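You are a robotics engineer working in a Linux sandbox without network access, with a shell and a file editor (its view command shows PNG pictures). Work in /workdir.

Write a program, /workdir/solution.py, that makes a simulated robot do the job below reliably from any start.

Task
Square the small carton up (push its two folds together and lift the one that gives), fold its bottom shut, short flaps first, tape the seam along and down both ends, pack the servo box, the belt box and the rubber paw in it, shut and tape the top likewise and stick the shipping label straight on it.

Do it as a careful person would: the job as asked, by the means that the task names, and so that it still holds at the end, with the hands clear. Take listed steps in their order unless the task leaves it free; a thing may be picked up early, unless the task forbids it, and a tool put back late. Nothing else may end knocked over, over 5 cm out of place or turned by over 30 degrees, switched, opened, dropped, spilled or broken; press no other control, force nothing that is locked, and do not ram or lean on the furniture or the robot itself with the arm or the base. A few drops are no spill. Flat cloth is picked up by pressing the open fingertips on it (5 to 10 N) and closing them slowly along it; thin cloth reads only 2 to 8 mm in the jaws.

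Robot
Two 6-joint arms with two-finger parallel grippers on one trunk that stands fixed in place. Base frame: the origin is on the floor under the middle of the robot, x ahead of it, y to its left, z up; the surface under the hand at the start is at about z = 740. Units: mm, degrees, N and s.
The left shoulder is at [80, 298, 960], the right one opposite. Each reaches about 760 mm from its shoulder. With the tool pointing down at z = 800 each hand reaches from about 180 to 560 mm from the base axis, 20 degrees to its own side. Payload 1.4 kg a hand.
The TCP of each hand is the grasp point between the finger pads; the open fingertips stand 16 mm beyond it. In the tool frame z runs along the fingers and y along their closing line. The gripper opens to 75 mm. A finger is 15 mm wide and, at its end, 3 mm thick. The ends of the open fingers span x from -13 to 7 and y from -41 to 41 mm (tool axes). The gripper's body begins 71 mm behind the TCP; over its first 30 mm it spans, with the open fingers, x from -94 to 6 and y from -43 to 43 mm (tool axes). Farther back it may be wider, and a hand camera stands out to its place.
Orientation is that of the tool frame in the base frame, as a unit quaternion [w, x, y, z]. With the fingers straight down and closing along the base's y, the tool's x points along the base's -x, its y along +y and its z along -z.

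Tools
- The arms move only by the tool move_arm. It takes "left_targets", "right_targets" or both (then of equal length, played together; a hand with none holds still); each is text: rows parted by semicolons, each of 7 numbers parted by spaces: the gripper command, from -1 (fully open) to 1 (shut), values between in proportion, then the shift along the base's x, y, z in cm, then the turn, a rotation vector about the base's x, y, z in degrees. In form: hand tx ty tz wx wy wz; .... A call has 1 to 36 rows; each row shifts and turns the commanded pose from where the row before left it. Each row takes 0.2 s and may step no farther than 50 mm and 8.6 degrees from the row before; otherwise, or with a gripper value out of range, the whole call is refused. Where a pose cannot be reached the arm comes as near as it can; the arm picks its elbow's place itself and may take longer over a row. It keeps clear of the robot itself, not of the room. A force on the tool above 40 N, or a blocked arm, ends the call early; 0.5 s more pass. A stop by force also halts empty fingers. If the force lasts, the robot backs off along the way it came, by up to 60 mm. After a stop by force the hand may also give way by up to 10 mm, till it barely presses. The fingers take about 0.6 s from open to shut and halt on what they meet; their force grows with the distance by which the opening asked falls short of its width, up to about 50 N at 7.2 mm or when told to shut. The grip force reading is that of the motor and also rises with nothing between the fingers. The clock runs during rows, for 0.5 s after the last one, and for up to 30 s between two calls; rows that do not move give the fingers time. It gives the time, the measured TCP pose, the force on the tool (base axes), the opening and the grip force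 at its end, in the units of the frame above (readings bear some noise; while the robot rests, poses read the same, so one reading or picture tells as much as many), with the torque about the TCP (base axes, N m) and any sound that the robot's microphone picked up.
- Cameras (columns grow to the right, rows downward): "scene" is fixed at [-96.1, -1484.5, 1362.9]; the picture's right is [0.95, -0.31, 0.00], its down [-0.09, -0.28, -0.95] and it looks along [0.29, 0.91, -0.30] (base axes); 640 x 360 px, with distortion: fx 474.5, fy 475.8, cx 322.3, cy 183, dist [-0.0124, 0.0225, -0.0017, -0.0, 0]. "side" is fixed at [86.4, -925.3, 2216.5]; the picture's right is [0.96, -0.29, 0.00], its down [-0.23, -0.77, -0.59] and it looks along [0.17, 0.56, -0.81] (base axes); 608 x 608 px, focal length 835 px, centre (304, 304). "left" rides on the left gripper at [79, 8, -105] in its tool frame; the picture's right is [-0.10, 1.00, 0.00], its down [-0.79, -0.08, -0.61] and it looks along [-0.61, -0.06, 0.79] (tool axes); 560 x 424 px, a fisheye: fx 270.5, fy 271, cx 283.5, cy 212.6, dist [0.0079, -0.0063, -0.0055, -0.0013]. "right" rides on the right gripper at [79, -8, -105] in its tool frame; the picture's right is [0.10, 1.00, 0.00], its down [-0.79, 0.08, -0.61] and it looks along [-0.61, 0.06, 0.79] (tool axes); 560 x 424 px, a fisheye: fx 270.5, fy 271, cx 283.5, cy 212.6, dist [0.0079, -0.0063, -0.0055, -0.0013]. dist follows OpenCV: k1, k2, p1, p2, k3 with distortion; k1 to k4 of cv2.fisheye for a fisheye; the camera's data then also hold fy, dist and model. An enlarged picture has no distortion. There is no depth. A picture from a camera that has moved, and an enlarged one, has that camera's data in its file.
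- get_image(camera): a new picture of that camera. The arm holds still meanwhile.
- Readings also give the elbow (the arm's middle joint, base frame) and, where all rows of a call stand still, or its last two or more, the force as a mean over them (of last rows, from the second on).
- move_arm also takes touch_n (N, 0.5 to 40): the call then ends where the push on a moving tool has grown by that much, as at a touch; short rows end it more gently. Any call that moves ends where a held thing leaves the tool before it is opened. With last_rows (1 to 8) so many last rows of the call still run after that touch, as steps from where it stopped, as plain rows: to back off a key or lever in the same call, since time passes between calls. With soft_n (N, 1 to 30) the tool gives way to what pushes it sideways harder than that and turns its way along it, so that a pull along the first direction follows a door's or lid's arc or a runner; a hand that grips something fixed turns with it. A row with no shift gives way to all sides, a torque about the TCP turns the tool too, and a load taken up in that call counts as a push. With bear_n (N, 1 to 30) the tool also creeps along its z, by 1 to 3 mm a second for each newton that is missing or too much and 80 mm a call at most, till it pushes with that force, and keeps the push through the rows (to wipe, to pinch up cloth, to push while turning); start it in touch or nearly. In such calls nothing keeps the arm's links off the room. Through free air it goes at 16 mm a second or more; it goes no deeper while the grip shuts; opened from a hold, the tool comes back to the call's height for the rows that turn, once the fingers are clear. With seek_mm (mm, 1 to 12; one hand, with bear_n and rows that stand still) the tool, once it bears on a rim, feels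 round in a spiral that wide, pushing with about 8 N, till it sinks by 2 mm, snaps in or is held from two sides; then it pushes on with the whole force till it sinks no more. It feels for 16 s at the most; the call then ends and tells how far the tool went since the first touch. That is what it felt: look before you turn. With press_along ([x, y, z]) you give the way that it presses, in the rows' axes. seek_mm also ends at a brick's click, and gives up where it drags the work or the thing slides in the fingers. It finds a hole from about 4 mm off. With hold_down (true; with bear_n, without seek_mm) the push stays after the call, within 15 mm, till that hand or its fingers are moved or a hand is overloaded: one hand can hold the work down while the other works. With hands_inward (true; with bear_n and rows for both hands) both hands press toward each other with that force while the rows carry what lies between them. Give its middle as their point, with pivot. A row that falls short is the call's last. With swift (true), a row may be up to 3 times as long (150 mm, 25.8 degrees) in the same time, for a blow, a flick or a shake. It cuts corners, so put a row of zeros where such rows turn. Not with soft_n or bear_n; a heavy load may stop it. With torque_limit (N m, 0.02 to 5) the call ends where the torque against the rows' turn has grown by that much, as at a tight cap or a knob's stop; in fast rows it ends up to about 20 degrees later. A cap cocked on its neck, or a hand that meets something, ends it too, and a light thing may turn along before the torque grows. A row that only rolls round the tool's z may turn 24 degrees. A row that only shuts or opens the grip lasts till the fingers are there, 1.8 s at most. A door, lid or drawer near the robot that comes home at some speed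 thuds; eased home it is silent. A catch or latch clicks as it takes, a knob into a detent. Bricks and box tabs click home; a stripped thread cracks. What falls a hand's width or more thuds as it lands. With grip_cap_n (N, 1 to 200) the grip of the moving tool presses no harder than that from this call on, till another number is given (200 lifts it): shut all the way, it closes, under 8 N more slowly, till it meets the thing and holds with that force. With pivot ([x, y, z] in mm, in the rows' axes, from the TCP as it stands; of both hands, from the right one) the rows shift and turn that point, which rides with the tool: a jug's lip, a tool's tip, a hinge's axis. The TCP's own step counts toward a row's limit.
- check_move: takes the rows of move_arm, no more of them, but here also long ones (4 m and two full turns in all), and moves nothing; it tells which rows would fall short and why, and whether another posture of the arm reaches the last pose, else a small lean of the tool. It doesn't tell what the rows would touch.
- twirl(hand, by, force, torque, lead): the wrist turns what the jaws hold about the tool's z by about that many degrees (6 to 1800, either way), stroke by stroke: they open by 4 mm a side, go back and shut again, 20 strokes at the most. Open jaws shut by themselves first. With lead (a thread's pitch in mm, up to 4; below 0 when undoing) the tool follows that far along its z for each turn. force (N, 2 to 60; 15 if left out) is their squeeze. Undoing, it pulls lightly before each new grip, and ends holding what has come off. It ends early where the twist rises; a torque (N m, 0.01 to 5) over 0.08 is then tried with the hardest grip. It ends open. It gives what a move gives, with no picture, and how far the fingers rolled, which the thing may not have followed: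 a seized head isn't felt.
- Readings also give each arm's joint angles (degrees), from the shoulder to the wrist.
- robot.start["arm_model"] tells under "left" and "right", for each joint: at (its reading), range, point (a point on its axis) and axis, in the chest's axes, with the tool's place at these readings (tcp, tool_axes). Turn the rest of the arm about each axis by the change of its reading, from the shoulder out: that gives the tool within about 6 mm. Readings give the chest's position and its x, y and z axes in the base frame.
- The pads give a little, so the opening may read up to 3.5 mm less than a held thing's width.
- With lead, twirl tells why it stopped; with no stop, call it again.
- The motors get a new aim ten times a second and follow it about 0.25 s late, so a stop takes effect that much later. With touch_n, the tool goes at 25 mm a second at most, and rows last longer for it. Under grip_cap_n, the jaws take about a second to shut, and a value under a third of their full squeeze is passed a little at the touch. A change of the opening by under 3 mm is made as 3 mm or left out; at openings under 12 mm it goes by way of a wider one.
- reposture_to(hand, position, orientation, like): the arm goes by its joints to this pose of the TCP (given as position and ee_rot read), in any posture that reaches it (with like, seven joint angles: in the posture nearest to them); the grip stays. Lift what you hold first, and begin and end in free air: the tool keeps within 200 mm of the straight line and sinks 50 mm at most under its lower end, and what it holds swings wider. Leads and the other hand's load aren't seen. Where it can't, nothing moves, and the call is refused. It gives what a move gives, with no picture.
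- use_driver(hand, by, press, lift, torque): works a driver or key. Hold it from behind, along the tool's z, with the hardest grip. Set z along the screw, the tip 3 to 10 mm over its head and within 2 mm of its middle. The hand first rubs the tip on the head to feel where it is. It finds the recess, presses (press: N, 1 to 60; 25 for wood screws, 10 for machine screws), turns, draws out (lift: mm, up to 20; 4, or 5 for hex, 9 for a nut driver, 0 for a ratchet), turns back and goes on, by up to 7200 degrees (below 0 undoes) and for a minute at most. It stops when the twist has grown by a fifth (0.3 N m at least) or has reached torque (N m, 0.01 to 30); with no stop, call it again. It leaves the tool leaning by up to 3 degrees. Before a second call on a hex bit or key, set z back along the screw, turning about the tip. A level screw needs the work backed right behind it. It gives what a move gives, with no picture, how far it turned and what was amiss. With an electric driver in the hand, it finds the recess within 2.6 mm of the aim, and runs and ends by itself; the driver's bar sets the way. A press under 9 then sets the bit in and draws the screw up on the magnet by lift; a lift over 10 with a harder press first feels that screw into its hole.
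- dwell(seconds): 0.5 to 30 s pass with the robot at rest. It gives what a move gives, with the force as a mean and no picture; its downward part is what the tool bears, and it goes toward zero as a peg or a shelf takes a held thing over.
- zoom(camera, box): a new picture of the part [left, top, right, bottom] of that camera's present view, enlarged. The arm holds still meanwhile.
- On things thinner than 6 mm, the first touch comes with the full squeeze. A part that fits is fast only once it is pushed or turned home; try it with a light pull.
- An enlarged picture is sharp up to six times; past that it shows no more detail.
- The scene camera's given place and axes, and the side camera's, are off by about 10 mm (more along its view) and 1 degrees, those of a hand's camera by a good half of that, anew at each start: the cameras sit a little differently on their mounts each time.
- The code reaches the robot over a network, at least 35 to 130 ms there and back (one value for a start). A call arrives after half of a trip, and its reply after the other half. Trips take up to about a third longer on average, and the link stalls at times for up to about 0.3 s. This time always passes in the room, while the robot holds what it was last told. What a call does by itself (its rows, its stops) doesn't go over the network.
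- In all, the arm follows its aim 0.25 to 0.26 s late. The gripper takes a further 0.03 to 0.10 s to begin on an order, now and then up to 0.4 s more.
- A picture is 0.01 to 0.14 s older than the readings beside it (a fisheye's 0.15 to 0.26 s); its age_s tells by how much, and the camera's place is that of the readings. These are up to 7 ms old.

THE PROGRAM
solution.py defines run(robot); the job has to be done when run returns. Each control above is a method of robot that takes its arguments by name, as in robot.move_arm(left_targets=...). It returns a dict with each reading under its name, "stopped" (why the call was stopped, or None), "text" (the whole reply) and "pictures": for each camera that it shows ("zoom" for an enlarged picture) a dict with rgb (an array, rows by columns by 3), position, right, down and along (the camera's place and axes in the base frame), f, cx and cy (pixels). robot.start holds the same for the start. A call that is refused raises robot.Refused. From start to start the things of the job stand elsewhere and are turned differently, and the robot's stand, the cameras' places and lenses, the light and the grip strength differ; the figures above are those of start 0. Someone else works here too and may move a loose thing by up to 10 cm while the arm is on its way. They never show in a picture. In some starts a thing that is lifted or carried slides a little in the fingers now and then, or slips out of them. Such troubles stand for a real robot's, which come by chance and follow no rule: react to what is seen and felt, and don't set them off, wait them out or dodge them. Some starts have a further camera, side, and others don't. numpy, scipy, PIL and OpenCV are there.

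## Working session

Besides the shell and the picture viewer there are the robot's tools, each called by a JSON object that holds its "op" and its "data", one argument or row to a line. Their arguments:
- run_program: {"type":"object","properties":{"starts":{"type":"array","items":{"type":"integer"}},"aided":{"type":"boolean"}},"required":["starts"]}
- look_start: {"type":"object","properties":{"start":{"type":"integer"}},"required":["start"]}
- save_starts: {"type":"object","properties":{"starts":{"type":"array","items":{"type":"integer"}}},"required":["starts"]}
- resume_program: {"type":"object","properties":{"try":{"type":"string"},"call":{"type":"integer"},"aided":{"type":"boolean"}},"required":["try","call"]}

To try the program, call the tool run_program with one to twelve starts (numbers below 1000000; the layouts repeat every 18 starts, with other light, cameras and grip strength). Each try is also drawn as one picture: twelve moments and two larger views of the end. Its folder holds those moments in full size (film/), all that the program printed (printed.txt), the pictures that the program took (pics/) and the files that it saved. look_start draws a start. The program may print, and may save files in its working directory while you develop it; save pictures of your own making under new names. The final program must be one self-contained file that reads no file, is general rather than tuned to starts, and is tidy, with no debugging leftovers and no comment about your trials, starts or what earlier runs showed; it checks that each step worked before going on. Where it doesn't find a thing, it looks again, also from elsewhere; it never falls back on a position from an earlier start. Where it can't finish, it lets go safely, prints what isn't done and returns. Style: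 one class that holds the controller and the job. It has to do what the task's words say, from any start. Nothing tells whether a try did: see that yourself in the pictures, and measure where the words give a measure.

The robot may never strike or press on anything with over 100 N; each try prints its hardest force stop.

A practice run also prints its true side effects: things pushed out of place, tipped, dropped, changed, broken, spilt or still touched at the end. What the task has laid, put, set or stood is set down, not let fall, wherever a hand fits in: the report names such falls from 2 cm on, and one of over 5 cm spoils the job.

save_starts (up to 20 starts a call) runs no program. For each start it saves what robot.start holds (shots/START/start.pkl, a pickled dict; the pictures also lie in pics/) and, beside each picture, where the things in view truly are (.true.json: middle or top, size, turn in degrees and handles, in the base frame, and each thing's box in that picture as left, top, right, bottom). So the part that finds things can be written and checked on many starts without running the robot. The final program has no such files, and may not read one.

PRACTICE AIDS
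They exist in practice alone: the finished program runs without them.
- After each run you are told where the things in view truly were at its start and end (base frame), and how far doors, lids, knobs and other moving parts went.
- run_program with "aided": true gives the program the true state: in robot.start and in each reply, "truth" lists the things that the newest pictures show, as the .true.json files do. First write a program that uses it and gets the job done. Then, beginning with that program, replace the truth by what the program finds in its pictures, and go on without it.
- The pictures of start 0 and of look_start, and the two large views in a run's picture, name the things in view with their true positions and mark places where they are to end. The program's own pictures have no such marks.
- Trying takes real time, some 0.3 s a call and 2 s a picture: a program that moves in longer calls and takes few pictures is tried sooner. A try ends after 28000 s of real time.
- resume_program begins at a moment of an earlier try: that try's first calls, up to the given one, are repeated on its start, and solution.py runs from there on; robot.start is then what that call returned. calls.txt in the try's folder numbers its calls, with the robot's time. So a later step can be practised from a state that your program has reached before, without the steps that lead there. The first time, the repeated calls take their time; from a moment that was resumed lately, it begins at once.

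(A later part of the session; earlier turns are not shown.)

```bash
cd /workdir; ls; wc -l *.py
```

```text
cal.py
cal0.pk
dry.py
e.py
e_fold.py
e_gun.py
e_hold.py
e_label1.py
e_label2.py
e_pack.py
e_short.py
e_square.py
e_stand.py
e_tape.py
e_turn.py
fitk.py
fr.py
geo.py
kp.py
lib.py
m.sh
mk.py
mont.py
ov.py
pics
runs
sfm.py
shots
solution.py
st1.py
st2.py
st3.py
st4.py
start0
t.py
top.py
txt.py
v
    87 cal.py
    49 dry.py
    16 e.py
    10 e_fold.py
    27 e_gun.py
    18 e_hold.py
    12 e_label1.py
    16 e_label2.py
    16 e_pack.py
    25 e_short.py
    25 e_square.py
    31 e_stand.py
    43 e_tape.py
    10 e_turn.py
    32 fitk.py
    20 fr.py
    53 geo.py
    16 kp.py
   515 lib.py
    15 mk.py
    18 mont.py
    15 ov.py
    72 sfm.py
   533 solution.py
    26 st1.py
    23 st2.py
    17 st3.py
    49 st4.py
    11 t.py
    18 top.py
     8 txt.py
  1826 total
```

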